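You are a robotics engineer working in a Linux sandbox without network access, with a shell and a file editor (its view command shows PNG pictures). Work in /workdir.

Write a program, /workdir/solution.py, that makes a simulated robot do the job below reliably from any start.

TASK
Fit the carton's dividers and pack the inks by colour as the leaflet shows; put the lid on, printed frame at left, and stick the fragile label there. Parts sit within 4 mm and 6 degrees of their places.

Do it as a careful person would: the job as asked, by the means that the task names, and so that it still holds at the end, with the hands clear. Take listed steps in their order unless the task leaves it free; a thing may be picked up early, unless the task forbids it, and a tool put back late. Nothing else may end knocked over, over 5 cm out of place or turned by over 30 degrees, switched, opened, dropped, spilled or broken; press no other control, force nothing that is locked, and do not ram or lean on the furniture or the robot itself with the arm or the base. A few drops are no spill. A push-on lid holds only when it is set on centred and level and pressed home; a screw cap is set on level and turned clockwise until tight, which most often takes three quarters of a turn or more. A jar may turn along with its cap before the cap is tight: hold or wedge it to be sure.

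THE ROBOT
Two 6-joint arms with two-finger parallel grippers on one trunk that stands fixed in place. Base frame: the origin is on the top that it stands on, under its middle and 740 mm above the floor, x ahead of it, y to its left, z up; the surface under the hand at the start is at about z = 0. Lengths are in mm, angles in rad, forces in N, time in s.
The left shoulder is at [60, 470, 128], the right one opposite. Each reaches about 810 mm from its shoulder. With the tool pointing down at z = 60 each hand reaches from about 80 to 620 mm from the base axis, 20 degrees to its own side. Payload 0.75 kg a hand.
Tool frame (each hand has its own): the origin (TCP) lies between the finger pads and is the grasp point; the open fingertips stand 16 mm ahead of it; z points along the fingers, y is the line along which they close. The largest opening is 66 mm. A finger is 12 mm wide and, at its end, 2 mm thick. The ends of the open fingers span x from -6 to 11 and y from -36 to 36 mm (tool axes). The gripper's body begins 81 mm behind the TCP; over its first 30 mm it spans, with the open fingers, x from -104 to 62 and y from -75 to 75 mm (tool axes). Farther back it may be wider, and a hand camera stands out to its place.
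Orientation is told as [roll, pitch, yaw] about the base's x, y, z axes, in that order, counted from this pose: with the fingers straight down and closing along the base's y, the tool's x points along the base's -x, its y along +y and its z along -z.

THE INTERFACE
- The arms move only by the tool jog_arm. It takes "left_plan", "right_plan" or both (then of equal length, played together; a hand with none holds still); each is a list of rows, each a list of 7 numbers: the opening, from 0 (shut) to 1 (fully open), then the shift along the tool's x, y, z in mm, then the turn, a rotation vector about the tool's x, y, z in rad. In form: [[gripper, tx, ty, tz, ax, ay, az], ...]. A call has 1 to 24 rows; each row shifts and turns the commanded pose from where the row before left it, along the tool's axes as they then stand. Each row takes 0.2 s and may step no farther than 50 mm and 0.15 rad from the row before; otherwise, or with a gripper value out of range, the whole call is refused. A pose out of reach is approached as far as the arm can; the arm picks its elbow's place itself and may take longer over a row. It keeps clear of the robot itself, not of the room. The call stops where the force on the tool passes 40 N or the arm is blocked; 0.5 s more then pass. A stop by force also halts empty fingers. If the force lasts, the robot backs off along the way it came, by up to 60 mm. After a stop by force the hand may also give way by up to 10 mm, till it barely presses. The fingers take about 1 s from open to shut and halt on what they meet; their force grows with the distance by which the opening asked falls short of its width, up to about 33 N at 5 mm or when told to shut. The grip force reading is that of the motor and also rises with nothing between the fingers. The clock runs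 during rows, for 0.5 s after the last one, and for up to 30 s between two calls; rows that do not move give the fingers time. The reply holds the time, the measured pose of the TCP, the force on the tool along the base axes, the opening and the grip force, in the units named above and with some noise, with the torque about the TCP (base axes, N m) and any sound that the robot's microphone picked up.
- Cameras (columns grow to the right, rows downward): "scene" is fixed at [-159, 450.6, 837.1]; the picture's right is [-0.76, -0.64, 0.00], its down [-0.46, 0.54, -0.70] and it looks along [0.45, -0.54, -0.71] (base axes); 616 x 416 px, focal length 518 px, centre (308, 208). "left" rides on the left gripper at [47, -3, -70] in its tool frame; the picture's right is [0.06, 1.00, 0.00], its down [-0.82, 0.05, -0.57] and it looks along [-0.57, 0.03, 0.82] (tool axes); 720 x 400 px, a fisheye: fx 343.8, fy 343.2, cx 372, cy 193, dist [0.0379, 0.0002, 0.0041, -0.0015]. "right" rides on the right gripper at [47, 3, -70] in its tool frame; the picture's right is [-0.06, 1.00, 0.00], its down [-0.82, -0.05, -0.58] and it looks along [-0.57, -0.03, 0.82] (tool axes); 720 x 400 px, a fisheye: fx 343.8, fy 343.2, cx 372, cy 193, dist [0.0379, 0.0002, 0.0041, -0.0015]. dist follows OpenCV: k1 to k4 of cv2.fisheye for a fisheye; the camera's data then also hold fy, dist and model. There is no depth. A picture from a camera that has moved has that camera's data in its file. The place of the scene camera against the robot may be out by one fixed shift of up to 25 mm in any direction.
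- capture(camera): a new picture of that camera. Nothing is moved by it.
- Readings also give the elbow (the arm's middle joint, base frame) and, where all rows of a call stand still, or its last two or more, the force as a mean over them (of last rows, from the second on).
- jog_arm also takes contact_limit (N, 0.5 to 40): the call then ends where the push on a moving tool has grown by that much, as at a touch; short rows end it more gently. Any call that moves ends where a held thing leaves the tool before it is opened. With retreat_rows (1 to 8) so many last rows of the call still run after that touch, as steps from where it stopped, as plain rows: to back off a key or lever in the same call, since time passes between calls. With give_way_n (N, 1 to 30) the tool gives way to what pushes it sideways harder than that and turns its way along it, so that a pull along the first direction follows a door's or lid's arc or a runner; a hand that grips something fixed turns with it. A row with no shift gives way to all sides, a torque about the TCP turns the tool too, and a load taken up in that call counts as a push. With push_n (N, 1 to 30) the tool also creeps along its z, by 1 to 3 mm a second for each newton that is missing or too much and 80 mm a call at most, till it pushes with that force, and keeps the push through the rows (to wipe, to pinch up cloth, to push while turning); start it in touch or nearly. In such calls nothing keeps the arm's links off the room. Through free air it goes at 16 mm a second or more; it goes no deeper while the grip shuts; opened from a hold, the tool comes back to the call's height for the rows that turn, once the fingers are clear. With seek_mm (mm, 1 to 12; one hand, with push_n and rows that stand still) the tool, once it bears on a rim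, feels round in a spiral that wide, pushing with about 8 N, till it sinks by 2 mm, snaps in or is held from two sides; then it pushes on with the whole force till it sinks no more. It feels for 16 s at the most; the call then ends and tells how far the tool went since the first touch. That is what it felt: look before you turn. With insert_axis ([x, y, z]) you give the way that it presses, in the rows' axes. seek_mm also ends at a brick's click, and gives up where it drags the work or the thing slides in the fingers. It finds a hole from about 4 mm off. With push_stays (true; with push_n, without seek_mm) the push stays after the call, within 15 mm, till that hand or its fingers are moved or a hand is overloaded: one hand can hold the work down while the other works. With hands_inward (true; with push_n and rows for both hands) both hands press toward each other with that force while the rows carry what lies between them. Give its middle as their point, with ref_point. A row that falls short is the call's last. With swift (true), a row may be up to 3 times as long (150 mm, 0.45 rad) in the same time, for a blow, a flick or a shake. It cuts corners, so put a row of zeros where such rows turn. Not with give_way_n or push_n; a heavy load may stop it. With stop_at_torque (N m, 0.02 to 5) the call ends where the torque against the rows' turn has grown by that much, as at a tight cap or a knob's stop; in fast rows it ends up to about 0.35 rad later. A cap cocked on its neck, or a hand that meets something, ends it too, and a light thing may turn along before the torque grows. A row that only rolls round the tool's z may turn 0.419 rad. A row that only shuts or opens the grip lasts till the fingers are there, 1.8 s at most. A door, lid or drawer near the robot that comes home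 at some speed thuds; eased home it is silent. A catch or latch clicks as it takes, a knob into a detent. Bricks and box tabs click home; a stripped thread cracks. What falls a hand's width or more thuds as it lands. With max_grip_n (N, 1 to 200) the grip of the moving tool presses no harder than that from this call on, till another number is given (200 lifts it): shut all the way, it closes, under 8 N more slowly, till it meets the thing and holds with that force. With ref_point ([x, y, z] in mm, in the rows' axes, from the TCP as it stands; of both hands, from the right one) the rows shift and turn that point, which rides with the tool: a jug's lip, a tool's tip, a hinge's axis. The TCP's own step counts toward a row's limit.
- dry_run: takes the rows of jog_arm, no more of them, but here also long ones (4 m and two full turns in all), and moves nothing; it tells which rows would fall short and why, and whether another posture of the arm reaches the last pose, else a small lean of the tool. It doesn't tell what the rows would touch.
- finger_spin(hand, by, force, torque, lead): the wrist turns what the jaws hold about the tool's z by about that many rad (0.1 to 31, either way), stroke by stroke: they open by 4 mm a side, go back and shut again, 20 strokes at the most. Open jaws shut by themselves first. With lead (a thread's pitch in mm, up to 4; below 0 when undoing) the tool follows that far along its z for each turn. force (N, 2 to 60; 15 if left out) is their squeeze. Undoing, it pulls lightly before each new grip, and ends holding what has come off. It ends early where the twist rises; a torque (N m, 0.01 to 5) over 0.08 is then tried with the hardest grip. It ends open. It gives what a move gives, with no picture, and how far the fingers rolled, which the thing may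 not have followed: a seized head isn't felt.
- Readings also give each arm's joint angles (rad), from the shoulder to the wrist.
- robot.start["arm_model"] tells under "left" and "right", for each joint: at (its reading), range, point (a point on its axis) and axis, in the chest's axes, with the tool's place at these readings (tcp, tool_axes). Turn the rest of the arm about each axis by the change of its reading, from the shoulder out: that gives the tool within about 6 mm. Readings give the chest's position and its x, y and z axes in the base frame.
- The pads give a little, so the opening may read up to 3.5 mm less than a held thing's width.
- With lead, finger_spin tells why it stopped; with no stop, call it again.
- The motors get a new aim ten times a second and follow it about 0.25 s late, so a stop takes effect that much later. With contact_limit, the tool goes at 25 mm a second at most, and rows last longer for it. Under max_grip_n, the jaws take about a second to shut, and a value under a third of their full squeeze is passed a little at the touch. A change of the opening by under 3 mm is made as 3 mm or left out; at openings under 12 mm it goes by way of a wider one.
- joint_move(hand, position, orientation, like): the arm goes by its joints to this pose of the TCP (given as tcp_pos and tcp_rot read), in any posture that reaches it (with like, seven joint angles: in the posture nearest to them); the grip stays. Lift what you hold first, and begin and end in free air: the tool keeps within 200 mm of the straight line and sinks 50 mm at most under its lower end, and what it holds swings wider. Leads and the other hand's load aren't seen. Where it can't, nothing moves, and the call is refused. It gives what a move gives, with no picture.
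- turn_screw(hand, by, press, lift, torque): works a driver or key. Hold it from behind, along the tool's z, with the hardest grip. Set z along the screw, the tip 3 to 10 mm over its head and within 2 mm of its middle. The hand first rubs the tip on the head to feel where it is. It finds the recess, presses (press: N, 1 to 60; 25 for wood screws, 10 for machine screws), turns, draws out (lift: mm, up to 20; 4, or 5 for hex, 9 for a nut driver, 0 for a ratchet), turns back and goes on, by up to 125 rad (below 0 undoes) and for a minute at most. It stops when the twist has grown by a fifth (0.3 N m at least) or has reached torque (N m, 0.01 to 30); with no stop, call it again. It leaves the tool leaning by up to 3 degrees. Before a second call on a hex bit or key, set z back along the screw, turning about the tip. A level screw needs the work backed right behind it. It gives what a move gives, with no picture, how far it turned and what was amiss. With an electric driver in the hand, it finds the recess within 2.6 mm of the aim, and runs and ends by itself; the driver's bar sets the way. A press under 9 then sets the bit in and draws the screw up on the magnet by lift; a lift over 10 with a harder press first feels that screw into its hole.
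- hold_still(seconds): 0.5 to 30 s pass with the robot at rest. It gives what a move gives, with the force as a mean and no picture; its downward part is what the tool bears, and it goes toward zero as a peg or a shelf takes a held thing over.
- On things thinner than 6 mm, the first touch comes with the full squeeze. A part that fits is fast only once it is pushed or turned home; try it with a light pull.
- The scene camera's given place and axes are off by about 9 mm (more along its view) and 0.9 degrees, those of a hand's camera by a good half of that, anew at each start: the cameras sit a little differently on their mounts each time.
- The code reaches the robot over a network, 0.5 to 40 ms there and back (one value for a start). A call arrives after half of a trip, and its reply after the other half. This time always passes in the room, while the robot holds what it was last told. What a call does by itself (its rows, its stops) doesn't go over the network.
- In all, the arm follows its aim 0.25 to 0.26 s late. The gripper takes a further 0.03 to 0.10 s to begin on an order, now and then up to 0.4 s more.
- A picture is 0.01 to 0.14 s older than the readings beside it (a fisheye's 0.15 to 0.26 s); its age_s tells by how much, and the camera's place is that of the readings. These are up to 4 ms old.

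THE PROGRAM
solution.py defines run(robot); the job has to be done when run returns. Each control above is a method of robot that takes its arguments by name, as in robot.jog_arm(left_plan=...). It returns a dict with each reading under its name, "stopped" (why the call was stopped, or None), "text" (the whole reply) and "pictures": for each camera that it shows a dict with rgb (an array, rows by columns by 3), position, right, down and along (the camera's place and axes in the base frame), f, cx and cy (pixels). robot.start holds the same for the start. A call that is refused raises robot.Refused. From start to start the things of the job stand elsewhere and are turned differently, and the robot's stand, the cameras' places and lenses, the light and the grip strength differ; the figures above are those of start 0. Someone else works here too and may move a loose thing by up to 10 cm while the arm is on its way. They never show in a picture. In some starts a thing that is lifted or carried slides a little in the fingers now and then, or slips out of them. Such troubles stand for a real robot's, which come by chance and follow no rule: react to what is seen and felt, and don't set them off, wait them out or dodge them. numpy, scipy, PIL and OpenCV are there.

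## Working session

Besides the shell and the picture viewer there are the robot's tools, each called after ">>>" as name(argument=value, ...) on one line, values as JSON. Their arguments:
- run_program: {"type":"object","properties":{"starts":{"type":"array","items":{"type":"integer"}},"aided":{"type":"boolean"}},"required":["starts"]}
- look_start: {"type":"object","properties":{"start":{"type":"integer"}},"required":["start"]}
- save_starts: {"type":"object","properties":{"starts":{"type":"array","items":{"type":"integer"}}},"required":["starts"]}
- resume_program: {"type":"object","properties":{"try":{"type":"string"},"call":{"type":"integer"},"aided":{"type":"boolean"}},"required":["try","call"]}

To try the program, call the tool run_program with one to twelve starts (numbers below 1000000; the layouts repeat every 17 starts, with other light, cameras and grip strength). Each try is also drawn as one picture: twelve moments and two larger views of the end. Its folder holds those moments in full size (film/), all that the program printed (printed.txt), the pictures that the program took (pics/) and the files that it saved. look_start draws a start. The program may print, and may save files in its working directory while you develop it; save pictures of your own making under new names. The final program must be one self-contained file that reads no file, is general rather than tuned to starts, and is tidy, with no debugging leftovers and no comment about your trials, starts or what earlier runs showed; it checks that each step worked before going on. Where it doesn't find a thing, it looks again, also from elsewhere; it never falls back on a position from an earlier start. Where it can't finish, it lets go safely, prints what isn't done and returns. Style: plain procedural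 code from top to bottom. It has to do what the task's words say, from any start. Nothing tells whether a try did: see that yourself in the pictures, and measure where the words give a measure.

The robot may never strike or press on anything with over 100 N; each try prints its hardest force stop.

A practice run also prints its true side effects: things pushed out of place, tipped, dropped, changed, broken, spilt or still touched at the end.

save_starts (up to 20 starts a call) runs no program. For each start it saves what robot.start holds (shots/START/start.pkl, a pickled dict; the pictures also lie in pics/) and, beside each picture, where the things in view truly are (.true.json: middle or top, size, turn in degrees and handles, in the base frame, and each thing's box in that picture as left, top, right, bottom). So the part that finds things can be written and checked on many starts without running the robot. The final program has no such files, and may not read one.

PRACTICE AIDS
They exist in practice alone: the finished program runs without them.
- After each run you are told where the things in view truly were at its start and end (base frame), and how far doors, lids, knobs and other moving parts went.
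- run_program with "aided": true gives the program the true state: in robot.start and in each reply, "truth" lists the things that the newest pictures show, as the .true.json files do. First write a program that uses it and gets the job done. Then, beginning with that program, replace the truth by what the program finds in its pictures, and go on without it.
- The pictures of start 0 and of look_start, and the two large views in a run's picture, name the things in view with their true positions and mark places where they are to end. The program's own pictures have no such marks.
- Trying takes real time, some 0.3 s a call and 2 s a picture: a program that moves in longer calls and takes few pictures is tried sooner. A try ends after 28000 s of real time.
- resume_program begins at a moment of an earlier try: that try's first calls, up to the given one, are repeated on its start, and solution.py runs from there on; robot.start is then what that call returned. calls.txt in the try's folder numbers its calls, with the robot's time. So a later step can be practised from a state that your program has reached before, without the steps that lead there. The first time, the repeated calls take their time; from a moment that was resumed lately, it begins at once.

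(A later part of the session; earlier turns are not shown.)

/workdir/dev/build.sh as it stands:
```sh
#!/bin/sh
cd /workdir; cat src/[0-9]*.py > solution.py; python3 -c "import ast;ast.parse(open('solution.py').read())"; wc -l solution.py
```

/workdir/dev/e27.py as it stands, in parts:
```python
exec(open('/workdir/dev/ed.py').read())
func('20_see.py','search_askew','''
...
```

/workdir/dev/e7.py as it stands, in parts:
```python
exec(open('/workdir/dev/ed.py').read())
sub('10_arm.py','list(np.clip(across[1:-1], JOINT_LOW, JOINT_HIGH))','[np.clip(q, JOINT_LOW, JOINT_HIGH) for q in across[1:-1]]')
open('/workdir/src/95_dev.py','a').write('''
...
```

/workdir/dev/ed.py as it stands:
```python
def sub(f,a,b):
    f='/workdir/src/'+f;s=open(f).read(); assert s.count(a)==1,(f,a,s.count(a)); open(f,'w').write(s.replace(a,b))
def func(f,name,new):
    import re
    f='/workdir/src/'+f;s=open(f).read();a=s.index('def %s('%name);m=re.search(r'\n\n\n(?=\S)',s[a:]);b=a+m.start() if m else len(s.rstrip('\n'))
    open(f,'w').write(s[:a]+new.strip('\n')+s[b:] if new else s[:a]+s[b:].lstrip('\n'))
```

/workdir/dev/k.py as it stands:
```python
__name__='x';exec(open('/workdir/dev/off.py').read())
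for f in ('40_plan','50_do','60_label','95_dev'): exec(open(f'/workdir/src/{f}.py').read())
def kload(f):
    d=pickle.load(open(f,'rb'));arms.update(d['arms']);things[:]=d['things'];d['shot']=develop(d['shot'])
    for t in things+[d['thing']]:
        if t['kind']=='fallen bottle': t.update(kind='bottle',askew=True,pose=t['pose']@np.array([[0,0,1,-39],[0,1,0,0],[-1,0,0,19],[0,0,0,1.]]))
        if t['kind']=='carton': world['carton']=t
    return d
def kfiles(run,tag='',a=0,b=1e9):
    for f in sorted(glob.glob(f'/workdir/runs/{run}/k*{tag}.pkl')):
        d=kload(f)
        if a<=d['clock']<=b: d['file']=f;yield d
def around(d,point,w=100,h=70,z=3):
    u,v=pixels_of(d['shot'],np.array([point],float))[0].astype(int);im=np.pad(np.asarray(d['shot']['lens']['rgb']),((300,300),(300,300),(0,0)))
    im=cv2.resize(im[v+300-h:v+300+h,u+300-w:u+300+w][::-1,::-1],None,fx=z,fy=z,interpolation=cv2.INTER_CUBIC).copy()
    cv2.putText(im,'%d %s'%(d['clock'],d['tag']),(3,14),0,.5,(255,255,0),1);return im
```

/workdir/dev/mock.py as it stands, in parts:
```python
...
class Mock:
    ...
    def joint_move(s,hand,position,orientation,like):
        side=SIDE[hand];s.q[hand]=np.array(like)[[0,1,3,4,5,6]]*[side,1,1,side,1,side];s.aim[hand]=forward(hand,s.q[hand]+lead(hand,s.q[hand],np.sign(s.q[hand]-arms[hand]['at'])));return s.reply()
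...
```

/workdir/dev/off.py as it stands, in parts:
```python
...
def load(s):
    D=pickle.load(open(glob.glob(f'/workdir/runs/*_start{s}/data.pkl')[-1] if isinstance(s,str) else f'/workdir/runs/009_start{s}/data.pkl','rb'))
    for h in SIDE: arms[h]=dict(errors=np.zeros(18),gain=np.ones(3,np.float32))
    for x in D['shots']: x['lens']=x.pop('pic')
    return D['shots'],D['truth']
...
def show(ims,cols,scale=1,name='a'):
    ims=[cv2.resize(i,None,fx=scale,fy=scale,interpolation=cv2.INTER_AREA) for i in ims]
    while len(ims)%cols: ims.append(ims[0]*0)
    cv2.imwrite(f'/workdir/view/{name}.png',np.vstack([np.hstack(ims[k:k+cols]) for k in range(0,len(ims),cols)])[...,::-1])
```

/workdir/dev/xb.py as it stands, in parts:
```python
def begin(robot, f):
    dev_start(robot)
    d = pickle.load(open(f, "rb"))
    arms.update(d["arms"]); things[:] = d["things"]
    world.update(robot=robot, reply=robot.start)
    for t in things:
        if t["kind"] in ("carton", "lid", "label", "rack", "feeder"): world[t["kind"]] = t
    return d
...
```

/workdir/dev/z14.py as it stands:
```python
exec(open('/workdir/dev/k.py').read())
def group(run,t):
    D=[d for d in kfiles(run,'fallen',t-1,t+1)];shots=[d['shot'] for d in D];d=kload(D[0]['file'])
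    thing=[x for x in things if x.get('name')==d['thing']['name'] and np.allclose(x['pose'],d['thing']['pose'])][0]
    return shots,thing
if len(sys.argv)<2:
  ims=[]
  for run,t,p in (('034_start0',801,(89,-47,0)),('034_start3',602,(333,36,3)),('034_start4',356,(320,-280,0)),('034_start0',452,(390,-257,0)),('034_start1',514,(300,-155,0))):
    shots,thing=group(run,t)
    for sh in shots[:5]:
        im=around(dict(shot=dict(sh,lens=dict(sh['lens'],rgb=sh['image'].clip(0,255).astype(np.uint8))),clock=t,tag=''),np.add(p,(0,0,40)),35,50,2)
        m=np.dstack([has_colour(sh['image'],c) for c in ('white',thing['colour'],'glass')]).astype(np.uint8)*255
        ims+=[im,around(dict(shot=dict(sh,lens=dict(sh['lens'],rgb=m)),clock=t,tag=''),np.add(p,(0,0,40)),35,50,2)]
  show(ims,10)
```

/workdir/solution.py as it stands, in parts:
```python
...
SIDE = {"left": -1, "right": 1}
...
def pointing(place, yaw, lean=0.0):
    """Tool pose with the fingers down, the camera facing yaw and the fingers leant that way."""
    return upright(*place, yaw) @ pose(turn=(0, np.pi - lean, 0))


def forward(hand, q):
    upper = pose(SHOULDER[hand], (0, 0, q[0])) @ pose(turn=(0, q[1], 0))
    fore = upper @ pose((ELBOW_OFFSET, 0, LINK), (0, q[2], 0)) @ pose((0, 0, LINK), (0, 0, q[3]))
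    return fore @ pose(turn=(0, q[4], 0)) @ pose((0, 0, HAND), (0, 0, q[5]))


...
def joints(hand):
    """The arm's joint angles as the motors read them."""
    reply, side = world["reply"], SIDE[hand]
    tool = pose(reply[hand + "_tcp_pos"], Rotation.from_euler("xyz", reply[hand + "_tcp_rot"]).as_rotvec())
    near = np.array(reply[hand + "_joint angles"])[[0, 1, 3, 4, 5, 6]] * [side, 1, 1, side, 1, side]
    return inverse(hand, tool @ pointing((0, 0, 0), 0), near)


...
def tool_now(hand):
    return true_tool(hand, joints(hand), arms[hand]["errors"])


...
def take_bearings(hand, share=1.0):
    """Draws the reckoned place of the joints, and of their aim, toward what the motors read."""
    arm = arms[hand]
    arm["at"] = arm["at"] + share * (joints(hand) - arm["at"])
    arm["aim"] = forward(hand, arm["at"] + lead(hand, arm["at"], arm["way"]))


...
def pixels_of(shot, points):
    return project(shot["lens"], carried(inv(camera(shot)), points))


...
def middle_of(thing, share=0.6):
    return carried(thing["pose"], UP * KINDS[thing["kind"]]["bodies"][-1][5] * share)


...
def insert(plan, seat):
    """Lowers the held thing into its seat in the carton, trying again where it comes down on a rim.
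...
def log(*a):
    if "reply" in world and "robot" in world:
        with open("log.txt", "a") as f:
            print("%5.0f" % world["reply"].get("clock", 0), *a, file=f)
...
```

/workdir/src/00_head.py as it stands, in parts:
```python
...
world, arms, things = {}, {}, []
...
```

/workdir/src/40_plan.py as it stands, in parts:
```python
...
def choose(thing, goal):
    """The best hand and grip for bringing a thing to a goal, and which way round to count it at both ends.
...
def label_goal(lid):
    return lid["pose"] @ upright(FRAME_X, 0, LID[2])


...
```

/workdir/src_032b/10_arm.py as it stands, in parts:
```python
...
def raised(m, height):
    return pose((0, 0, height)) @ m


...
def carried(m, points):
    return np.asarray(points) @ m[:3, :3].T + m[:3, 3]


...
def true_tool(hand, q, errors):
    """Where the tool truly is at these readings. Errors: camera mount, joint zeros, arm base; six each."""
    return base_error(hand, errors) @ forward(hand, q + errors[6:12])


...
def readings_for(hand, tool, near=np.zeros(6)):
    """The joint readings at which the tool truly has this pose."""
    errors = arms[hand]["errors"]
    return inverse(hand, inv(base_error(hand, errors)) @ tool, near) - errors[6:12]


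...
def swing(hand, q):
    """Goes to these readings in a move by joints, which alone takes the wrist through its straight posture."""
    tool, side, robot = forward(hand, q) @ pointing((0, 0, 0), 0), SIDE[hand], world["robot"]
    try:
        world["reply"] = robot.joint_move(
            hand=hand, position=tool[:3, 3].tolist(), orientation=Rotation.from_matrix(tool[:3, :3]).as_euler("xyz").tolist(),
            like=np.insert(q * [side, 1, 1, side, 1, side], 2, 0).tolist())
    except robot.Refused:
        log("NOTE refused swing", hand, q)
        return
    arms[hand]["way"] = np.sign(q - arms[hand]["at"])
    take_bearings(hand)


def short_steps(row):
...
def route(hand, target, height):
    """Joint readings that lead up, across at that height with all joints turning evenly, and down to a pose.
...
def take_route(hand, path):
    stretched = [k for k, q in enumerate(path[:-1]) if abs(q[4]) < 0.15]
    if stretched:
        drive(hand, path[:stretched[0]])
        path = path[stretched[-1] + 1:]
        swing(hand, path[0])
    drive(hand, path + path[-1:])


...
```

>>> run_program(starts=[68,69,70,71,72,73,74,75,76,77,78,79])

```text
start 68: the program ran to its end; ended at 901 s after 548 calls; force stops 0; side effects: none; picture: runs/036_start68/film.png
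truly, at the start (base frame, mm): shallow carton middle [272.0, -87.0, 31.0], turned -169.0 degrees; long divider middle [372.0, 235.0, 29.0], turned -90.0 degrees; short divider middle [334.0, 235.0, 29.0], turned -90.0 degrees; short divider middle [296.0, 235.0, 29.0], turned -90.0 degrees; short divider middle [258.0, 235.0, 29.0], turned -90.0 degrees; red ink bottle middle [299.0, -437.0, 39.0], turned 81.0 degrees; yellow ink bottle middle [173.0, -299.0, 39.0], turned -73.0 degrees; green ink bottle middle [92.0, -43.0, 39.0], turned 1.0 degrees; blue ink bottle middle [489.0, -151.0, 39.0], turned -26.0 degrees; green ink bottle middle [281.0, -265.0, 39.0], turned 112.0 degrees; blue ink bottle middle [388.0, -255.0, 39.0], turned 129.0 degrees; red ink bottle middle [225.0, -364.0, 39.0], turned -95.0 degrees; yellow ink bottle middle [494.0, -350.0, 39.0], turned -168.0 degrees; carton lid middle [585.0, 292.0, 38.0], turned -162.0 degrees; fragile label middle [442.0, -12.0, 75.0], turned -86.0 degrees; label feeder middle [488.0, -9.0, 38.0], turned -86.0 degrees
truly, at the end (base frame, mm): shallow carton middle [272.0, 47.0, 30.0], turned -93.0 degrees; carton lid middle [272.0, 45.0, 74.0], turned -93.0 degrees; fragile label middle [276.0, 114.0, 88.0], turned -93.0 degrees; desk clock middle [295.0, 472.0, 38.0], turned -180.0 degrees; foam corner middle [285.0, 563.0, 15.0], turned -90.0 degrees; drying capsule middle [415.0, 475.0, 12.0], turned -90.0 degrees; foam corner middle [415.0, 563.0, 15.0], turned -90.0 degrees; foam corner middle [285.0, 655.0, 15.0], turned -90.0 degrees; corner post middle [515.0, 472.0, 50.0], turned -90.0 degrees; corner post middle [515.0, 538.0, 50.0], turned -90.0 degrees; foam corner middle [415.0, 655.0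, 15.0], turned -90.0 degrees; corner post middle [515.0, 604.0, 50.0], turned -90.0 degrees; corner post middle [515.0, 670.0, 50.0], turned -90.0 degrees

start 69: the program ran to its end; ended at 866 s after 526 calls; force stops 0; side effects: none; picture: runs/036_start69/film.png
truly, at the start (base frame, mm): shallow carton middle [291.0, -7.0, 31.0], turned 85.0 degrees; long divider middle [372.0, 235.0, 29.0], turned -90.0 degrees; short divider middle [334.0, 235.0, 29.0], turned -90.0 degrees; short divider middle [296.0, 235.0, 29.0], turned -90.0 degrees; short divider middle [258.0, 235.0, 29.0], turned -90.0 degrees; red ink bottle middle [402.0, -421.0, 39.0], turned -113.0 degrees; yellow ink bottle middle [274.0, -386.0, 39.0], turned 161.0 degrees; green ink bottle middle [150.0, -188.0, 39.0], turned 105.0 degrees; blue ink bottle middle [214.0, -279.0, 39.0], turned 89.0 degrees; green ink bottle middle [152.0, -29.0, 39.0], turned 0.0 degrees; blue ink bottle middle [185.0, -106.0, 39.0], turned 136.0 degrees; red ink bottle middle [280.0, -236.0, 39.0], turned 72.0 degrees; yellow ink bottle middle [485.0, -241.0, 39.0], turned 177.0 degrees; carton lid middle [515.0, 334.0, 38.0], turned 109.0 degrees; fragile label middle [434.0, 69.0, 75.0], turned -110.0 degrees; label feeder middle [477.0, 53.0, 38.0], turned -110.0 degrees
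truly, at the end (base frame, mm): shallow carton middle [290.0, -20.0, 30.0], turned -92.0 degrees; carton lid middle [292.0, -21.0, 74.0], turned -92.0 degrees; fragile label middle [292.0, 42.0, 88.0], turned -94.0 degrees; desk clock middle [295.0, 472.0, 38.0], turned -180.0 degrees; drying capsule middle [415.0, 475.0, 12.0], turned -90.0 degrees; foam corner middle [415.0, 563.0, 15.0], turned -90.0 degrees; corner post middle [515.0, 472.0, 50.0], turned -90.0 degrees; corner post middle [515.0, 538.0, 50.0], turned -90.0 degrees; corner post middle [515.0, 604.0, 50.0], turned -90.0 degrees; corner post middle [515.0, 670.0, 50.0], turned -90.0 degrees

start 70: the program ran to its end; ended at 872 s after 519 calls; force stops 0; side effects: none; picture: runs/036_start70/film.png
truly, at the start (base frame, mm): shallow carton middle [307.0, -188.0, 31.0], turned -166.0 degrees; long divider middle [372.0, 135.0, 29.0], turned -90.0 degrees; short divider middle [334.0, 135.0, 29.0], turned -90.0 degrees; short divider middle [296.0, 135.0, 29.0], turned -90.0 degrees; short divider middle [258.0, 135.0, 29.0], turned -90.0 degrees; red ink bottle middle [287.0, -421.0, 39.0], turned -151.0 degrees; yellow ink bottle middle [245.0, -500.0, 39.0], turned -158.0 degrees; green ink bottle middle [358.0, -421.0, 39.0], turned -98.0 degrees; blue ink bottle middle [506.0, -436.0, 39.0], turned 61.0 degrees; green ink bottle middle [507.0, -238.0, 39.0], turned 24.0 degrees; blue ink bottle middle [324.0, -343.0, 39.0], turned 92.0 degrees; red ink bottle middle [129.0, -315.0, 39.0], turned -104.0 degrees; yellow ink bottle middle [148.0, -130.0, 39.0], turned 62.0 degrees; carton lid middle [586.0, 238.0, 38.0], turned -29.0 degrees; fragile label middle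 [448.0, -122.0, 75.0], turned -89.0 degrees; foam corner middle [415.0, 463.0, 15.0], turned -90.0 degrees
truly, at the end (base frame, mm): shallow carton middle [278.0, -41.0, 30.0], turned -92.0 degrees; carton lid middle [278.0, -42.0, 74.0], turned -92.0 degrees; fragile label middle [281.0, 24.0, 88.0], turned -92.0 degrees; desk clock middle [295.0, 372.0, 38.0], turned -180.0 degrees; drying capsule middle [415.0, 375.0, 12.0], turned -90.0 degrees; corner post middle [515.0, 438.0, 50.0], turned -90.0 degrees; corner post middle [515.0, 372.0, 50.0], turned -90.0 degrees

start 71: the program ran to its end; ended at 875 s after 521 calls; force stops 0; side effects: none; picture: runs/036_start71/film.png
truly, at the start (base frame, mm): shallow carton middle [293.0, -61.0, 31.0], turned -90.0 degrees; long divider middle [372.0, 185.0, 29.0], turned -90.0 degrees; short divider middle [334.0, 185.0, 29.0], turned -90.0 degrees; short divider middle [296.0, 185.0, 29.0], turned -90.0 degrees; short divider middle [258.0, 185.0, 29.0], turned -90.0 degrees; red ink bottle middle [492.0, -439.0, 39.0], turned 173.0 degrees; yellow ink bottle middle [264.0, -238.0, 39.0], turned -87.0 degrees; green ink bottle middle [133.0, 11.0, 39.0], turned 43.0 degrees; blue ink bottle middle [497.0, -251.0, 39.0], turned -14.0 degrees; green ink bottle middle [431.0, 12.0, 39.0], turned 167.0 degrees; blue ink bottle middle [127.0, -90.0, 39.0], turned 119.0 degrees; red ink bottle middle [270.0, -521.0, 39.0], turned -148.0 degrees; yellow ink bottle middle [333.0, -339.0, 39.0], turned -23.0 degrees; carton lid middle [555.0, 230.0, 38.0], turned -98.0 degrees; fragile label middle [444.0, -133.0, 75.0], turned -82.0 degrees; label feeder middle [490.0, -127.0,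 38.0], turned -82.0 degrees
truly, at the end (base frame, mm): shallow carton middle [274.0, -21.0, 30.0], turned -93.0 degrees; carton lid middle [274.0, -22.0, 74.0], turned -93.0 degrees; fragile label middle [275.0, 45.0, 88.0], turned -93.0 degrees; desk clock middle [295.0, 422.0, 38.0], turned -180.0 degrees; foam corner middle [285.0, 513.0, 15.0], turned -90.0 degrees; foam corner middle [285.0, 605.0, 15.0], turned -90.0 degrees; drying capsule middle [415.0, 425.0, 12.0], turned -90.0 degrees; foam corner middle [415.0, 513.0, 15.0], turned -90.0 degrees; foam corner middle [415.0, 605.0, 15.0], turned -90.0 degrees; corner post middle [515.0, 422.0, 50.0], turned -90.0 degrees; corner post middle [515.0, 488.0, 50.0], turned -90.0 degrees; corner post middle [515.0, 554.0, 50.0], turned -90.0 degrees; corner post middle [515.0, 620.0, 50.0], turned -90.0 degrees

start 72: the program ran to its end; ended at 868 s after 520 calls; force stops 0; side effects: none; picture: runs/036_start72/film.png
truly, at the start (base frame, mm): shallow carton middle [284.0, 28.0, 31.0], turned -165.0 degrees; long divider middle [372.0, 285.0, 29.0], turned -90.0 degrees; short divider middle [334.0, 285.0, 29.0], turned -90.0 degrees; short divider middle [296.0, 285.0, 29.0], turned -90.0 degrees; short divider middle [258.0, 285.0, 29.0], turned -90.0 degrees; red ink bottle middle [388.0, -250.0, 39.0], turned -117.0 degrees; yellow ink bottle middle [287.0, -162.0, 39.0], turned 123.0 degrees; green ink bottle middle [119.0, -17.0, 39.0], turned -29.0 degrees; blue ink bottle middle [450.0, -134.0, 39.0], turned 81.0 degrees; green ink bottle middle [477.0, 132.0, 39.0], turned -70.0 degrees; blue ink bottle middle [171.0, -109.0, 39.0], turned -1.0 degrees;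 red ink bottle middle [207.0, -271.0, 39.0], turned -163.0 degrees; yellow ink bottle middle [300.0, -368.0, 39.0], turned -92.0 degrees; carton lid middle [467.0, 335.0, 38.0], turned -91.0 degrees; fragile label middle [430.0, 12.0, 75.0], turned -92.0 degrees; label feeder middle [476.0, 10.0, 38.0], turned -92.0 degrees
truly, at the end (base frame, mm): shallow carton middle [268.0, -25.0, 30.0], turned -91.0 degrees; carton lid middle [270.0, -26.0, 74.0], turned -91.0 degrees; fragile label middle [272.0, 41.0, 88.0], turned -91.0 degrees; desk clock middle [295.0, 522.0, 38.0], turned -180.0 degrees; foam corner middle [285.0, 613.0, 15.0], turned -90.0 degrees; drying capsule middle [415.0, 525.0, 12.0], turned -90.0 degrees; foam corner middle [415.0, 613.0, 15.0], turned -90.0 degrees; corner post middle [515.0, 522.0, 50.0], turned -90.0 degrees; foam corner middle [285.0, 705.0, 15.0], turned -90.0 degrees; corner post middle [515.0, 588.0, 50.0], turned -90.0 degrees; foam corner middle [415.0, 705.0, 15.0], turned -90.0 degrees; corner post middle [515.0, 654.0, 50.0], turned -90.0 degrees

start 73: the program ran to its end; ended at 904 s after 548 calls; force stops 0; side effects: none; picture: runs/036_start73/film.png
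truly, at the start (base frame, mm): shallow carton middle [285.0, -36.0, 31.0], turned -94.0 degrees; long divider middle [372.0, 135.0, 29.0], turned -90.0 degrees; short divider middle [334.0, 135.0, 29.0], turned -90.0 degrees; short divider middle [296.0, 135.0, 29.0], turned -90.0 degrees; short divider middle [258.0, 135.0, 29.0], turned -90.0 degrees; red ink bottle middle [320.0, -397.0, 39.0], turned 129.0 degrees; yellow ink bottle middle [228.0, -474.0, 39.0], turned -99.0 degrees; green ink bottle middle [173.0, -291.0, 39.0], turned 2.0 degrees; blue ink bottle middle [152.0, -125.0, 39.0], turned -22.0 degrees; green ink bottle middle [392.0, -420.0, 39.0], turned -50.0 degrees; blue ink bottle middle [475.0, -439.0, 39.0], turned 38.0 degrees; red ink bottle middle [470.0, -537.0, 39.0], turned 118.0 degrees; yellow ink bottle middle [436.0, -196.0, 39.0], turned 171.0 degrees; carton lid middle [543.0, 136.0, 38.0], turned 158.0 degrees; fragile label middle [428.0, -73.0, 75.0], turned -89.0 degrees; foam corner middle [415.0, 463.0, 15.0], turned -90.0 degrees
truly, at the end (base frame, mm): shallow carton middle [272.0, -125.0, 30.0], turned -90.0 degrees; carton lid middle [271.0, -127.0, 74.0], turned -90.0 degrees; fragile label middle [270.0, -60.0, 88.0], turned -90.0 degrees; drying capsule middle [415.0, 375.0, 12.0], turned -90.0 degrees; corner post middle [515.0, 438.0, 50.0], turned -90.0 degrees; corner post middle [515.0, 372.0, 50.0], turned -90.0 degrees

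start 74: the program ran to its end; ended at 749 s after 454 calls; force stops 0; side effects: none; picture: runs/036_start74/film.png
truly, at the start (base frame, mm): shallow carton middle [303.0, 29.0, 31.0], turned -89.0 degrees; long divider middle [372.0, 285.0, 29.0], turned -90.0 degrees; short divider middle [334.0, 285.0, 29.0], turned -90.0 degrees; short divider middle [296.0, 285.0, 29.0], turned -90.0 degrees; short divider middle [258.0, 285.0, 29.0], turned -90.0 degrees; red ink bottle middle [99.0, -68.0, 39.0], turned 129.0 degrees; yellow ink bottle middle [335.0, -409.0, 39.0], turned -72.0 degrees; green ink bottle middle [126.0, -341.0, 39.0], turned 16.0 degrees; blue ink bottle middle [155.0, -150.0, 39.0], turned 163.0 degrees; green ink bottle middle [290.0, -185.0, 39.0], turned 127.0 degrees; blue ink bottle middle [477.0, -235.0, 39.0], turned 21.0 degrees; red ink bottle middle [179.0, -89.0, 39.0], turned 7.0 degrees; yellow ink bottle middle [372.0, -201.0, 39.0], turned 105.0 degrees; carton lid middle [467.0, 273.0, 38.0], turned -87.0 degrees; fragile label middle [430.0, -6.0, 75.0], turned -86.0 degrees; label feeder middle [476.0, -2.0, 38.0], turned -86.0 degrees
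truly, at the end (base frame, mm): shallow carton middle [269.0, 58.0, 30.0], turned -89.0 degrees; carton lid middle [269.0, 58.0, 74.0], turned -89.0 degrees; fragile label middle [427.0, -5.0, 75.0], turned -85.0 degrees; desk clock middle [295.0, 522.0, 38.0], turned -180.0 degrees; foam corner middle [285.0, 613.0, 15.0], turned -90.0 degrees; drying capsule middle [415.0, 525.0, 12.0], turned -90.0 degrees; foam corner middle [415.0, 613.0, 15.0], turned -90.0 degrees; corner post middle [515.0, 522.0, 50.0], turned -90.0 degrees; foam corner middle [285.0, 705.0, 15.0], turned -90.0 degrees; corner post middle [515.0, 588.0, 50.0], turned -90.0 degrees; foam corner middle [415.0, 705.0, 15.0], turned -90.0 degrees; corner post middle [515.0, 654.0, 50.0], turned -90.0 degrees
Not done: label - could not bring the label to the lid

start 75: the program ran to its end; ended at 864 s after 513 calls; force stops 0; side effects: none; picture: runs/036_start75/film.png
truly, at the start (base frame, mm): shallow carton middle [293.0, 54.0, 31.0], turned 96.0 degrees; long divider middle [322.0, 285.0, 29.0], turned -90.0 degrees; short divider middle [284.0, 285.0, 29.0], turned -90.0 degrees; short divider middle [246.0, 285.0, 29.0], turned -90.0 degrees; short divider middle [208.0, 285.0, 29.0], turned -90.0 degrees; red ink bottle middle [476.0, -159.0, 39.0], turned 92.0 degrees; yellow ink bottle middle [249.0, -156.0, 39.0], turned -64.0 degrees; green ink bottle middle [337.0, -148.0, 39.0], turned -175.0 degrees; blue ink bottle middle [369.0, -388.0, 39.0], turned 50.0 degrees; green ink bottle middle [140.0, 16.0, 39.0], turned 142.0 degrees; blue ink bottle middle [151.0, -151.0, 39.0], turned 87.0 degrees; red ink bottle middle [249.0, -343.0, 39.0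], turned 15.0 degrees; yellow ink bottle middle [405.0, -276.0, 39.0], turned 150.0 degrees; carton lid middle [488.0, 373.0, 38.0], turned 27.0 degrees; fragile label middle [400.0, 10.0, 75.0], turned -90.0 degrees; label feeder middle [446.0, 10.0, 38.0], turned -90.0 degrees
truly, at the end (base frame, mm): shallow carton middle [261.0, -21.0, 30.0], turned -91.0 degrees; carton lid middle [262.0, -23.0, 74.0], turned -91.0 degrees; fragile label middle [263.0, 44.0, 88.0], turned -90.0 degrees; desk clock middle [245.0, 522.0, 38.0], turned -180.0 degrees; drying capsule middle [365.0, 525.0, 12.0], turned -90.0 degrees; foam corner middle [235.0, 613.0, 15.0], turned -90.0 degrees; corner post middle [465.0, 522.0, 50.0], turned -90.0 degrees; foam corner middle [365.0, 613.0, 15.0], turned -90.0 degrees

start 76: the program ran to its end; ended at 856 s after 514 calls; force stops 0; side effects: none; picture: runs/036_start76/film.png
truly, at the start (base frame, mm): shallow carton middle [303.0, 21.0, 31.0], turned -93.0 degrees; long divider middle [372.0, 285.0, 29.0], turned -90.0 degrees; short divider middle [334.0, 285.0, 29.0], turned -90.0 degrees; short divider middle [296.0, 285.0, 29.0], turned -90.0 degrees; short divider middle [258.0, 285.0, 29.0], turned -90.0 degrees; red ink bottle middle [427.0, -388.0, 39.0], turned 113.0 degrees; yellow ink bottle middle [421.0, -217.0, 39.0], turned -74.0 degrees; green ink bottle middle [448.0, -101.0, 39.0], turned -96.0 degrees; blue ink bottle middle [261.0, -225.0, 39.0], turned -86.0 degrees; green ink bottle middle [181.0, -46.0, 39.0], turned -97.0 degrees; blue ink bottle middle [249.0, -153.0, 39.0], turned -124.0 degrees; red ink bottle middle [379.0, -149.0, 39.0], turned -81.0 degrees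; yellow ink bottle middle [285.0, -294.0, 39.0], turned 75.0 degrees; carton lid middle [466.0, 302.0, 38.0], turned -98.0 degrees; fragile label middle [415.0, 11.0, 75.0], turned -92.0 degrees; label feeder middle [461.0, 10.0, 38.0], turned -92.0 degrees
truly, at the end (base frame, mm): shallow carton middle [275.0, -27.0, 30.0], turned -91.0 degrees; carton lid middle [275.0, -28.0, 74.0], turned -91.0 degrees; fragile label middle [276.0, 39.0, 88.0], turned -90.0 degrees; desk clock middle [295.0, 522.0, 38.0], turned -180.0 degrees; foam corner middle [285.0, 613.0, 15.0], turned -90.0 degrees; drying capsule middle [415.0, 525.0, 12.0], turned -90.0 degrees; foam corner middle [415.0, 613.0, 15.0], turned -90.0 degrees; corner post middle [515.0, 522.0, 50.0], turned -90.0 degrees; foam corner middle [285.0, 705.0, 15.0], turned -90.0 degrees; corner post middle [515.0, 588.0, 50.0], turned -90.0 degrees; foam corner middle [415.0, 705.0, 15.0], turned -90.0 degrees; corner post middle [515.0, 654.0, 50.0], turned -90.0 degrees

start 77: the program ran to its end; ended at 923 s after 557 calls; force stops 0; side effects: none; picture: runs/036_start77/film.png
truly, at the start (base frame, mm): shallow carton middle [290.0, -32.0, 31.0], turned -26.0 degrees; long divider middle [372.0, 285.0, 29.0], turned -90.0 degrees; short divider middle [334.0, 285.0, 29.0], turned -90.0 degrees; short divider middle [296.0, 285.0, 29.0], turned -90.0 degrees; short divider middle [258.0, 285.0, 29.0], turned -90.0 degrees; red ink bottle middle [492.0, -172.0, 39.0], turned -179.0 degrees; yellow ink bottle middle [339.0, -301.0, 39.0], turned -70.0 degrees; green ink bottle middle [263.0, -419.0, 39.0], turned 125.0 degrees; blue ink bottle middle [554.0, -221.0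, 39.0], turned -5.0 degrees; green ink bottle middle [424.0, -166.0, 39.0], turned -168.0 degrees; blue ink bottle middle [191.0, -345.0, 39.0], turned -33.0 degrees; red ink bottle middle [358.0, -383.0, 39.0], turned -117.0 degrees; yellow ink bottle middle [90.0, -181.0, 39.0], turned -16.0 degrees; carton lid middle [569.0, 391.0, 38.0], turned -13.0 degrees; fragile label middle [443.0, 48.0, 75.0], turned -95.0 degrees; label feeder middle [489.0, 44.0, 38.0], turned -95.0 degrees
truly, at the end (base frame, mm): shallow carton middle [274.0, -22.0, 30.0], turned -90.0 degrees; carton lid middle [275.0, -23.0, 74.0], turned -90.0 degrees; fragile label middle [276.0, 42.0, 88.0], turned -91.0 degrees; desk clock middle [295.0, 522.0, 38.0], turned -180.0 degrees; foam corner middle [285.0, 613.0, 15.0], turned -90.0 degrees; drying capsule middle [415.0, 525.0, 12.0], turned -90.0 degrees; foam corner middle [415.0, 613.0, 15.0], turned -90.0 degrees; corner post middle [515.0, 522.0, 50.0], turned -90.0 degrees; corner post middle [515.0, 588.0, 50.0], turned -90.0 degrees; foam corner middle [415.0, 705.0, 15.0], turned -90.0 degrees; corner post middle [515.0, 654.0, 50.0], turned -90.0 degrees

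start 78: the program ran to its end; ended at 919 s after 553 calls; force stops 0; side effects: none; picture: runs/036_start78/film.png
truly, at the start (base frame, mm): shallow carton middle [294.0, -42.0, 31.0], turned -178.0 degrees; long divider middle [372.0, 285.0, 29.0], turned -90.0 degrees; short divider middle [334.0, 285.0, 29.0], turned -90.0 degrees; short divider middle [296.0, 285.0, 29.0], turned -90.0 degrees; short divider middle [258.0, 285.0, 29.0], turned -90.0 degrees; red ink bottle middle [449.0, -204.0, 39.0], turned -145.0 degrees; yellow ink bottle middle [141.0, -140.0, 39.0], turned 114.0 degrees; green ink bottle middle [518.0, -222.0, 39.0], turned 96.0 degrees; blue ink bottle middle [361.0, -207.0, 39.0], turned -10.0 degrees; green ink bottle middle [263.0, -157.0, 39.0], turned -82.0 degrees; blue ink bottle middle [405.0, -131.0, 39.0], turned -100.0 degrees; red ink bottle middle [414.0, -320.0, 39.0], turned 115.0 degrees; yellow ink bottle middle [266.0, -330.0, 39.0], turned -52.0 degrees; carton lid middle [497.0, 378.0, 38.0], turned -82.0 degrees; fragile label middle [450.0, 10.0, 75.0], turned -90.0 degrees; label feeder middle [496.0, 10.0, 38.0], turned -90.0 degrees
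truly, at the end (base frame, mm): shallow carton middle [278.0, -24.0, 30.0], turned -90.0 degrees; carton lid middle [277.0, -25.0, 74.0], turned -90.0 degrees; fragile label middle [277.0, 42.0, 88.0], turned -90.0 degrees; desk clock middle [295.0, 522.0, 38.0], turned -180.0 degrees; foam corner middle [285.0, 613.0, 15.0], turned -90.0 degrees; drying capsule middle [415.0, 525.0, 12.0], turned -90.0 degrees; foam corner middle [415.0, 613.0, 15.0], turned -90.0 degrees; corner post middle [515.0, 522.0, 50.0], turned -90.0 degrees; foam corner middle [285.0, 705.0, 15.0], turned -90.0 degrees; corner post middle [515.0, 588.0, 50.0], turned -90.0 degrees; foam corner middle [415.0, 705.0, 15.0], turned -90.0 degrees; corner post middle [515.0, 654.0, 50.0], turned -90.0 degrees

start 79: the program ran to its end; ended at 953 s after 559 calls; force stops 0; side effects: none; picture: runs/036_start79/film.png
truly, at the start (base frame, mm): shallow carton middle [316.0, -68.0, 31.0], turned -43.0 degrees; long divider middle [372.0, 235.0, 29.0], turned -90.0 degrees; short divider middle [334.0, 235.0, 29.0], turned -90.0 degrees; short divider middle [296.0, 235.0, 29.0], turned -90.0 degrees; short divider middle [258.0, 235.0, 29.0], turned -90.0 degrees; red ink bottle middle [479.0, -177.0, 39.0], turned -48.0 degrees; yellow ink bottle middle [158.0, -178.0, 39.0], turned -62.0 degrees; green ink bottle middle [247.0, -230.0, 39.0], turned -30.0 degrees; blue ink bottle middle [443.0, -329.0, 39.0], turned 63.0 degrees; green ink bottle middle [503.0, -261.0, 39.0], turned 30.0 degrees; blue ink bottle middle [339.0, -290.0, 39.0], turned 82.0 degrees; red ink bottle middle [179.0, -333.0, 39.0], turned 117.0 degrees; yellow ink bottle middle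 [262.0, -470.0, 39.0], turned 24.0 degrees; carton lid middle [472.0, 246.0, 38.0], turned 100.0 degrees; fragile label middle [450.0, -40.0, 75.0], turned -90.0 degrees; label feeder middle [496.0, -40.0, 38.0], turned -90.0 degrees
truly, at the end (base frame, mm): shallow carton middle [278.0, 38.0, 30.0], turned -91.0 degrees; carton lid middle [279.0, 36.0, 74.0], turned -91.0 degrees; fragile label middle [279.0, 104.0, 88.0], turned -92.0 degrees; desk clock middle [295.0, 472.0, 38.0], turned -180.0 degrees; drying capsule middle [415.0, 475.0, 12.0], turned -90.0 degrees; corner post middle [515.0, 472.0, 50.0], turned -90.0 degrees
```

```bash
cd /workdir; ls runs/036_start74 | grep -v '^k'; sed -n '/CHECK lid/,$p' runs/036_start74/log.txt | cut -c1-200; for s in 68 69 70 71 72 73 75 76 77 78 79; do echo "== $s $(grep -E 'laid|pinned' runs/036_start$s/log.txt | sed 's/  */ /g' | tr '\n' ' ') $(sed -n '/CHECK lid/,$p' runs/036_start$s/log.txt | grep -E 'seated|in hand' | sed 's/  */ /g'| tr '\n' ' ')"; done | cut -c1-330
```

```text
calls.txt
data.pkl
film
film.png
log.txt
pics
printed.txt
solution.py
state_bottles.pkl
state_dividers.pkl
state_lid.pkl
state_survey.pkl
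  694 CHECK lid
  697       refresh label 1.00 1.00 moved 0.3
  707       hover label ('1.00 1.00', array([-0.4, -0. , -0.2]))
  712 take label right mark 4 lean 1.4 0.3 [-1.1  0.4  0.1]
  721 NOTE refused swing right [ 1.3  0.3  1.7 -1.   0.2 -0.5]
  722 NOTE short of target right [ 67.5 -50.1 -30.6  -0.   -0.2  -0. ] [ 1.2  0.2  1.8 -2.2 -0.1  0.7] ['chest position: [-0.1, 0.0, 127.9]', 'chest axes: [[1.0, 0.0, 0.0], [0.0, 1.0, 0.0], [0.0, 0.0,
  723 NOTE refused swing right [ 1.3  0.3  1.7 -1.7  0.2  0.3]
  724 NOTE short of target right [ 57.7 -53.7 -28.2  -0.   -0.2  -0. ] [ 1.2  0.2  1.8 -2.4 -0.   0.9] ['chest position: [-0.1, 0.0, 127.9]', 'chest axes: [[1.0, 0.0, 0.0], [0.0, 1.0, 0.0], [0.0, 0.0,
  724 STUCK could not bring the label to the lid
  735    lower end [ 0.9 -0.4] height -6.4
== 68  780 laid [-0.5 0.4 0.9 0.2 -0.1 -0.1]  790 pinned [ 0.2 0.5 0.3 0.5 -0.1 -0.3]   755 in hand 0.86 [ 0.1 -0.2 2.9] 0.18673372548730477 azimuth 2.5915926535897933  891 seated 1.00 [-2. 1. 0.8 0.3 0.3 -0.3] 
== 69  746 laid [ 0.5 -0.3 -0.3 -0.1 -0.2 -0.1]  754 pinned [ 0.3 -0.7 -1.1 -0. -0.1 -0.1]   742 in hand 0.88 [1.5 0.3 0.7] -0.8953404550278664 azimuth 1.05  855 seated 1.00 [ 2.4 -1. 0.3 0.3 -0.2 -1.9] 
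== 70  751 laid [-0.8 0.8 1.6 0.4 0.2 0.1]  760 pinned [-0.1 1.1 0.8 0.4 0.2 0. ]   746 in hand 0.85 [ 0.7 -0.3 2. ] -0.05245927586132246 azimuth 2.5915926535897933  861 seated 1.00 [-0.1 1.7 0.4 0. 0.5 -0.2] 
== 71  750 laid [ 0.2 -0.5 0.1 0.1 0.3 0.1]  761 pinned [ 0.8 -0.7 -1.1 0.2 0.2 0.1]   746 in hand 0.88 [ 0.7 -0.4 0.3] -0.0246170570752895 azimuth 2.5915926535897933  864 seated 1.00 [-0.4 -1.1 -1.1 0.3 0.6 -0.2] 
== 72  743 laid [ 0.1 0.8 0.1 -0.1 0.3 -0.1]  753 pinned [-0.8 0.9 -0.8 -0.2 0.2 0. ]   739 in hand 0.86 [ 2.3 -0.5 0.4] 0.9689150883859986 azimuth 0.30000000000000004  857 seated 1.00 [-1.3 1.5 0.4 0.1 0.6 0.1] 
== 73  780 laid [ 0.8 -0.3 -0.2 0.1 -0.2 -0. ]  789 pinned [ 0.3 -0.7 -1.1 -0.1 -0.2 0. ]   776 in hand 0.90 [ 2.3 -0.5 0.6] -0.05159968940656296 azimuth 0.30000000000000004  892 seated 1.00 [-0. -0.1 0.4 -0.1 0.1 -0.1] 
== 75  738 laid [ 0.1 0.3 0.3 0.4 0.1 -0. ]  752 pinned [-1. 0.4 -0.6 0.3 0. 0.2]   734 in hand 0.82 [0.6 0.2 1.3] -0.1664344284703625 azimuth 0.30000000000000004  858 seated 1.00 [-0.6 -0.4 0.7 -0.1 0.4 1.6] 
== 76  729 laid [-0.4 -0.5 -0.3 0.1 -0.1 -0.3]  743 pinned [-1.6 0.3 -1.7 -0. -0. -0.1]   725 in hand 0.83 [ 1.9 -1.6 0.1] -1.3620790260574738 azimuth 0.30000000000000004  845 seated 1.00 [-0.3 -0.4 0.7 0.1 0.1 0.8] 
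== 77  798 laid [ 0.8 -0.2 0.7 0. -0. -0. ]  811 pinned [-0. 0.5 -0. 0.1 -0.1 0.1]   784 in hand 0.88 [0.3 1.5 1.5] 0.7605236661356829 azimuth 0.55  912 seated 1.00 [ 0.9 0.5 -0.1 0.1 0.4 -0.4] 
== 78  791 laid [-0. -0.1 -0.2 -0.2 0.1 -0.1]  805 pinned [-0.9 0.1 -1.3 -0.2 0.1 0.1]   787 in hand 0.87 [ 2.3 -1.3 1.1] 2.1539656848776443 azimuth 0.30000000000000004  908 seated 1.00 [-1. 0.8 -0. 0.2 0.2 0.1] 
== 79  831 laid [-0.5 -0.4 0.4 0.3 0.1 -0.2]  841 pinned [-0. 0.7 -0.7 0.4 0. -0.2]   816 in hand 0.86 [-0.5 -0.5 1.8] 0.11667250768022512 azimuth 2.5915926535897933  947 seated 1.00 [-1.3 -0.5 0. 0.2 0. -0.6] 
```

```bash
cd /workdir && for s in 68 69 70 71 72 73 74 75 76 77 78 79; do echo "== $s $(grep -E 'NOTE|STOP|SLIP|BLOCK|RETAKE|MOVED|UNSEATED|STUCK' runs/036_start$s/log.txt | sed 's/  */ /g' | cut -c1-60 | tr '\n' ';')"; done | cut -c1-600
```

```text
== 68 
== 69  231 BLOCKED short divider;
== 70 
== 71 
== 72 
== 73  174 BLOCKED long divider;
== 74  721 NOTE refused swing right [ 1.3 0.3 1.7 -1. 0.2 -0.5]; 722 NOTE short of target right [ 67.5 -50.1 -30.6 -0. -0.2 ; 723 NOTE refused swing right [ 1.3 0.3 1.7 -1.7 0.2 0.3]; 724 NOTE short of target right [ 57.7 -53.7 -28.2 -0. -0.2 ; 724 STUCK could not bring the label to the lid;
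== 75 
== 76 
== 77  375 NOTE doubt yellow ink; 622 BLOCKED yellow ink;
== 78  445 STOP right stopped in row 4 (right hand): the held thin; 445 SLIPPED green ink (array([ 264.6, -158.6, 84.6]), array; 471 NOTE standing green ink 5 5 [ 259.6 -161.1 0. ]; 711 RETAKE lid; 719 MOVED lid [500.8 374. ] [464.5 281.4];
== 79  372 NOTE doubt yellow ink; 464 STOP right stopped in row 5 (right hand): the held thin; 464 SLIPPED green ink (array([ 249.6, -232. , 94.7]), array; 489 NOTE standing green ink 5 5 [ 252.1 -229.5 0. ];
```

```bash
cd /workdir && tail -42 runs/036_start74/calls.txt | cut -c1-260; grep -h "refused swing" runs/03*/log.txt runs/02*/log.txt | head -20; grep -c joint_move runs/036*/calls.txt
```

```text
411 682.5 s jog_arm
412 683.9 s jog_arm
413 685.2 s jog_arm
414 686.5 s jog_arm
415 687.9 s jog_arm
416 688.6 s jog_arm
417 689.9 s jog_arm
418 691.1 s jog_arm
419 693.9 s jog_arm
420 693.9 s capture
421 697.0 s jog_arm
422 697.0 s capture
423 700.5 s jog_arm
424 701.6 s joint_move
425 704.3 s jog_arm
426 706.9 s jog_arm
427 706.9 s capture
428 708.3 s jog_arm
429 709.6 s jog_arm
430 711.0 s jog_arm
431 712.5 s jog_arm
432 714.4 s jog_arm
433 718.6 s jog_arm
434 720.8 s jog_arm
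435 721.8 s jog_arm
436 723.2 s jog_arm
437 724.4 s jog_arm
438 726.3 s joint_move
439 728.4 s jog_arm
440 729.7 s jog_arm
441 731.1 s jog_arm
442 732.4 s jog_arm
443 733.7 s jog_arm
444 735.0 s jog_arm
445 735.8 s jog_arm
446 736.9 s jog_arm
447 738.0 s jog_arm
448 739.6 s jog_arm
449 740.7 s joint_move
450 746.0 s jog_arm
451 747.2 s jog_arm
452 748.5 s jog_arm
  998 NOTE refused swing left [-1.3 -0.5  2.8 -0.  -0.2 -0. ]
 1001 NOTE refused swing left [-1.3 -0.5  2.8 -0.  -0.2 -0. ]
  819 NOTE refused swing left [-1.2  0.2  1.6 -1.3  0.2 -0.5]
  840 NOTE refused swing left [-1.8 -0.   2.2 -0.7 -0.2  0.3]
  848 NOTE refused swing left [-1.8 -0.1  2.2 -0.8 -0.2  0.3]
  721 NOTE refused swing right [ 1.3  0.3  1.7 -1.   0.2 -0.5]
  723 NOTE refused swing right [ 1.3  0.3  1.7 -1.7  0.2  0.3]
runs/036_start68/calls.txt:2
runs/036_start69/calls.txt:2
runs/036_start70/calls.txt:2
runs/036_start71/calls.txt:2
runs/036_start72/calls.txt:2
runs/036_start73/calls.txt:3
runs/036_start74/calls.txt:3
runs/036_start75/calls.txt:2
runs/036_start76/calls.txt:2
runs/036_start77/calls.txt:2
runs/036_start78/calls.txt:2
runs/036_start79/calls.txt:2
```

```bash
cd /workdir && cat > /tmp/t1.py <<'EOF'
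exec(open('/workdir/dev/k.py').read())
d=kload(sorted(glob.glob('/workdir/runs/036_start74/k*_hover.pkl'))[-1])
W=pickle.load(open('/workdir/runs/036_start74/state_lid.pkl','rb'))[0]
for t in things:
    if t['kind'] in('lid','label'): world[t['kind']]=t
label,lid=world['label'],world['lid']
p=choose(label,label_goal(lid));h=p['hand'];print(h,p['mark'],lid['pose'][:3,3])
start=raised(label['pose']@p['grip'],45);target=raised(label_goal(lid),35)@p['putting grip']
q0=readings_for(h,start);joints=lambda hand:q0
for q in route(h,target,190): print(q,true_tool(h,q,arms[h]['errors'])[:3,3])
print(readings_for(h,raised(target,-35)))
print(arms[h]['errors'][6:12])
EOF
python3 /tmp/t1.py; cat dev/xb.py
```

```text
right 4.1741433837928605 [262.13  55.74  37.  ]
[ 0.84  0.32  2.05 -0.43 -0.71 -1.24] [391.53 -28.46 144.44]
[ 0.84  0.26  2.04 -0.47 -0.65 -1.19] [391.53 -28.46 167.22]
[ 0.84  0.21  2.01 -0.52 -0.59 -1.13] [391.53 -28.46 190.  ]
[ 0.89  0.21  1.97 -0.64 -0.48 -0.98] [371.31  -9.11 190.  ]
[ 0.94  0.2   1.93 -0.79 -0.38 -0.8 ] [352.11   7.55 190.  ]
[ 0.99  0.2   1.88 -0.99 -0.29 -0.57] [334.24  21.98 190.  ]
[ 1.04  0.2   1.84 -1.29 -0.21 -0.25] [317.82  34.68 190.  ]
[ 1.1   0.21  1.8  -1.79 -0.16  0.27] [302.87  46.11 190.  ]
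[ 1.15  0.22  1.76 -2.6  -0.14  1.1 ] [289.22  56.73 190.  ]
[ 1.2   0.23  1.73 -0.2   0.07 -1.28] [276.59  66.9  190.  ]
[ 1.25  0.25  1.71 -0.67  0.12 -0.79] [264.59  76.89 190.  ]
[ 1.3   0.27  1.68 -0.99  0.17 -0.44] [252.76  86.87 190.  ]
[ 1.35  0.3   1.67 -1.25  0.24 -0.16] [240.6   96.86 190.  ]
[ 1.4   0.32  1.66 -1.47  0.31  0.09] [227.57 106.76 190.  ]
[ 1.4   0.35  1.68 -1.61  0.31  0.24] [227.57 106.76 172.42]
[ 1.4   0.38  1.7  -1.74  0.31  0.38] [227.57 106.76 154.85]
[ 1.4   0.41  1.72 -1.87  0.32  0.51] [227.57 106.76 137.27]
[ 1.41  0.47  1.75  1.06 -0.45 -2.4 ]
[-0.    0.01 -0.    0.    0.04 -0.03]

def begin(robot, f):
    dev_start(robot)
    d = pickle.load(open(f, "rb"))
    arms.update(d["arms"]); things[:] = d["things"]
    world.update(robot=robot, reply=robot.start)
    for t in things:
        if t["kind"] in ("carton", "lid", "label", "rack", "feeder"): world[t["kind"]] = t
    return d
def rel(plan, goal):
    return twist(inv(goal) @ tool_now(plan["hand"]) @ plan["held"]) * (1, 1, 1, 57, 57, 57)
def fixaim():
    for h in SIDE:
        if np.shape(arms[h]["aim"]) == (6,): arms[h].update(at=joints(h), aim=forward(h, arms[h]["aim"]))
```

```bash
cd /workdir && ls runs/036_start74/k*| tail -4; cat > dev/x14.py <<'EOF'

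def run(robot):
    import glob
    d = begin(robot, sorted(glob.glob('/workdir/runs/036_start74/k*_hover.pkl'))[-1])
    h = "right"; arms[h].update(opening=0, holds=None); take_bearings(h)
    print("at", joints(h), "left", joints("left"), tool_now("left")[:3, 3])
    for q in ([1.3, .27, 1.68, -.99, .17, -.44], [1.35, .3, 1.67, -1.25, .24, -.16], [1.4, .32, 1.66, -1.47, .31, .09], [1.4, .41, 1.72, -1.87, .32, .51]):
        q = np.array(q); tool, side = forward(h, q) @ pointing((0, 0, 0), 0), SIDE[h]
        try:
            r = robot.joint_move(hand=h, position=tool[:3, 3].tolist(), orientation=Rotation.from_matrix(tool[:3, :3]).as_euler("xyz").tolist(),
                                 like=np.insert(q * [side, 1, 1, side, 1, side], 2, 0).tolist())
            world["reply"] = r
            print("ok", q, joints(h)); break
        except robot.Refused as e:
            print("refused", q, e)
EOF
sh dev/build.sh; cat dev/xb.py dev/x14.py >> solution.py
```

```text
runs/036_start74/k071_look.pkl
runs/036_start74/k072_seated.pkl
runs/036_start74/k073_look.pkl
runs/036_start74/k074_hover.pkl
1649 solution.py
```

>>> resume_program(try="036_start74", call=434)

```text
start 74: the program ran to its end; ended at 722 s after 2 calls; force stops 0; side effects: ink label is still touched; picture: runs/037_start74/film.png
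truly, at the start (base frame, mm): shallow carton middle [303.0, 29.0, 31.0], turned -89.0 degrees; long divider middle [372.0, 285.0, 29.0], turned -90.0 degrees; short divider middle [334.0, 285.0, 29.0], turned -90.0 degrees; short divider middle [296.0, 285.0, 29.0], turned -90.0 degrees; short divider middle [258.0, 285.0, 29.0], turned -90.0 degrees; red ink bottle middle [99.0, -68.0, 39.0], turned 129.0 degrees; yellow ink bottle middle [335.0, -409.0, 39.0], turned -72.0 degrees; green ink bottle middle [126.0, -341.0, 39.0], turned 16.0 degrees; blue ink bottle middle [155.0, -150.0, 39.0], turned 163.0 degrees; green ink bottle middle [290.0, -185.0, 39.0], turned 127.0 degrees; blue ink bottle middle [477.0, -235.0, 39.0], turned 21.0 degrees; red ink bottle middle [179.0, -89.0, 39.0], turned 7.0 degrees; yellow ink bottle middle [372.0, -201.0, 39.0], turned 105.0 degrees; carton lid middle [467.0, 273.0, 38.0], turned -87.0 degrees; fragile label middle [430.0, -6.0, 75.0], turned -86.0 degrees; label feeder middle [476.0, -2.0, 38.0], turned -86.0 degrees
truly, at the end (base frame, mm): shallow carton middle [269.0, 58.0, 30.0], turned -89.0 degrees; long divider middle [270.0, 58.0, 30.0], turned -89.0 degrees; short divider middle [270.0, 12.0, 30.0], turned 1.0 degrees; short divider middle [269.0, 58.0, 30.0], turned 0.0 degrees; short divider middle [269.0, 103.0, 30.0], turned 1.0 degrees; red ink bottle middle [244.0, 127.0, 46.0], turned 80.0 degrees; yellow ink bottle middle [248.0, 82.0, 46.0], turned -22.0 degrees; blue ink bottle middle [250.0, -9.0, 46.0], turned 113.0 degrees; green ink bottle middle [291.0, 127.0, 46.0], turned -57.0 degrees; red ink bottle middle [294.0, 37.0, 46.0], turned 38.0 degrees; yellow ink bottle middle [292.0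, -8.0, 46.0], turned -85.0 degrees; carton lid middle [269.0, 58.0, 74.0], turned -89.0 degrees; fragile label middle [280.0, 107.0, 155.0], turned -85.0 degrees; desk clock middle [295.0, 522.0, 38.0], turned -180.0 degrees; label feeder middle [476.0, -2.0, 38.0], turned -86.0 degrees; foam corner middle [285.0, 613.0, 15.0], turned -90.0 degrees
at [ 1.1  0.2  1.8 -1.7 -0.2  0.2] left [-0.3 -0.6  2.   0.   1.7 -0.3] [229.7 431.  259.2]
refused [ 1.3  0.3  1.7 -1.   0.2 -0.4] it found no way there; nothing moved
ok [ 1.4  0.3  1.7 -1.2  0.2 -0.2] [ 1.3  0.3  1.7 -1.3  0.2 -0.1]
```

```bash
cd /workdir && cat > /tmp/e1.py <<'EOF'
exec(open('/workdir/dev/ed.py').read())
sub('10_arm.py','''which alone takes the wrist through its straight posture."""''','''which alone takes the wrist through its straight posture.
    Tells whether the robot found a way."""''')
sub('10_arm.py','''        log("NOTE refused swing", hand, q)
        return
    arms[hand]["way"] = np.sign(q - arms[hand]["at"])
    take_bearings(hand)
''','''        log("NOTE refused swing", hand, q)
        return False
    arms[hand]["way"] = np.sign(q - arms[hand]["at"])
    take_bearings(hand)
    return True
''')
sub('10_arm.py','''        swing(hand, path[0])
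''','''        path = path[next((k for k, q in enumerate(path[:6]) if swing(hand, q)), 0):]
''')
EOF
python3 /tmp/e1.py; sh dev/build.sh
cat > /tmp/t2.py <<'EOF'
import sys;sys.argv=['x','y']
exec(open('/workdir/dev/z14.py').read())
shots,thing=group('035_start4',1002)
F=[t for t in things if t['kind']=='feeder'][0]
ims=[]
for sh in shots[:4]:
    im=sh['image'].clip(0,255).astype(np.uint8).copy()
    for z in (0,75):
        P=pixels_of(sh,carried(F['pose'],[(x*60,y*59,z) for x,y in((1,1),(1,-1),(-1,-1),(-1,1))])).astype(np.int32)
        cv2.polylines(im,[P],True,(255,0,255),1)
    ims.append(im[::-1,::-1])
show(ims,2,0.9)
thing['pose']=thing['pose'];print(F['pose'][:3,3],middle_of(thing))
EOF
python3 /tmp/t2.py
```

```text
1651 solution.py
[473.71   7.3    0.  ] [378.49 -46.44  20.84]
```

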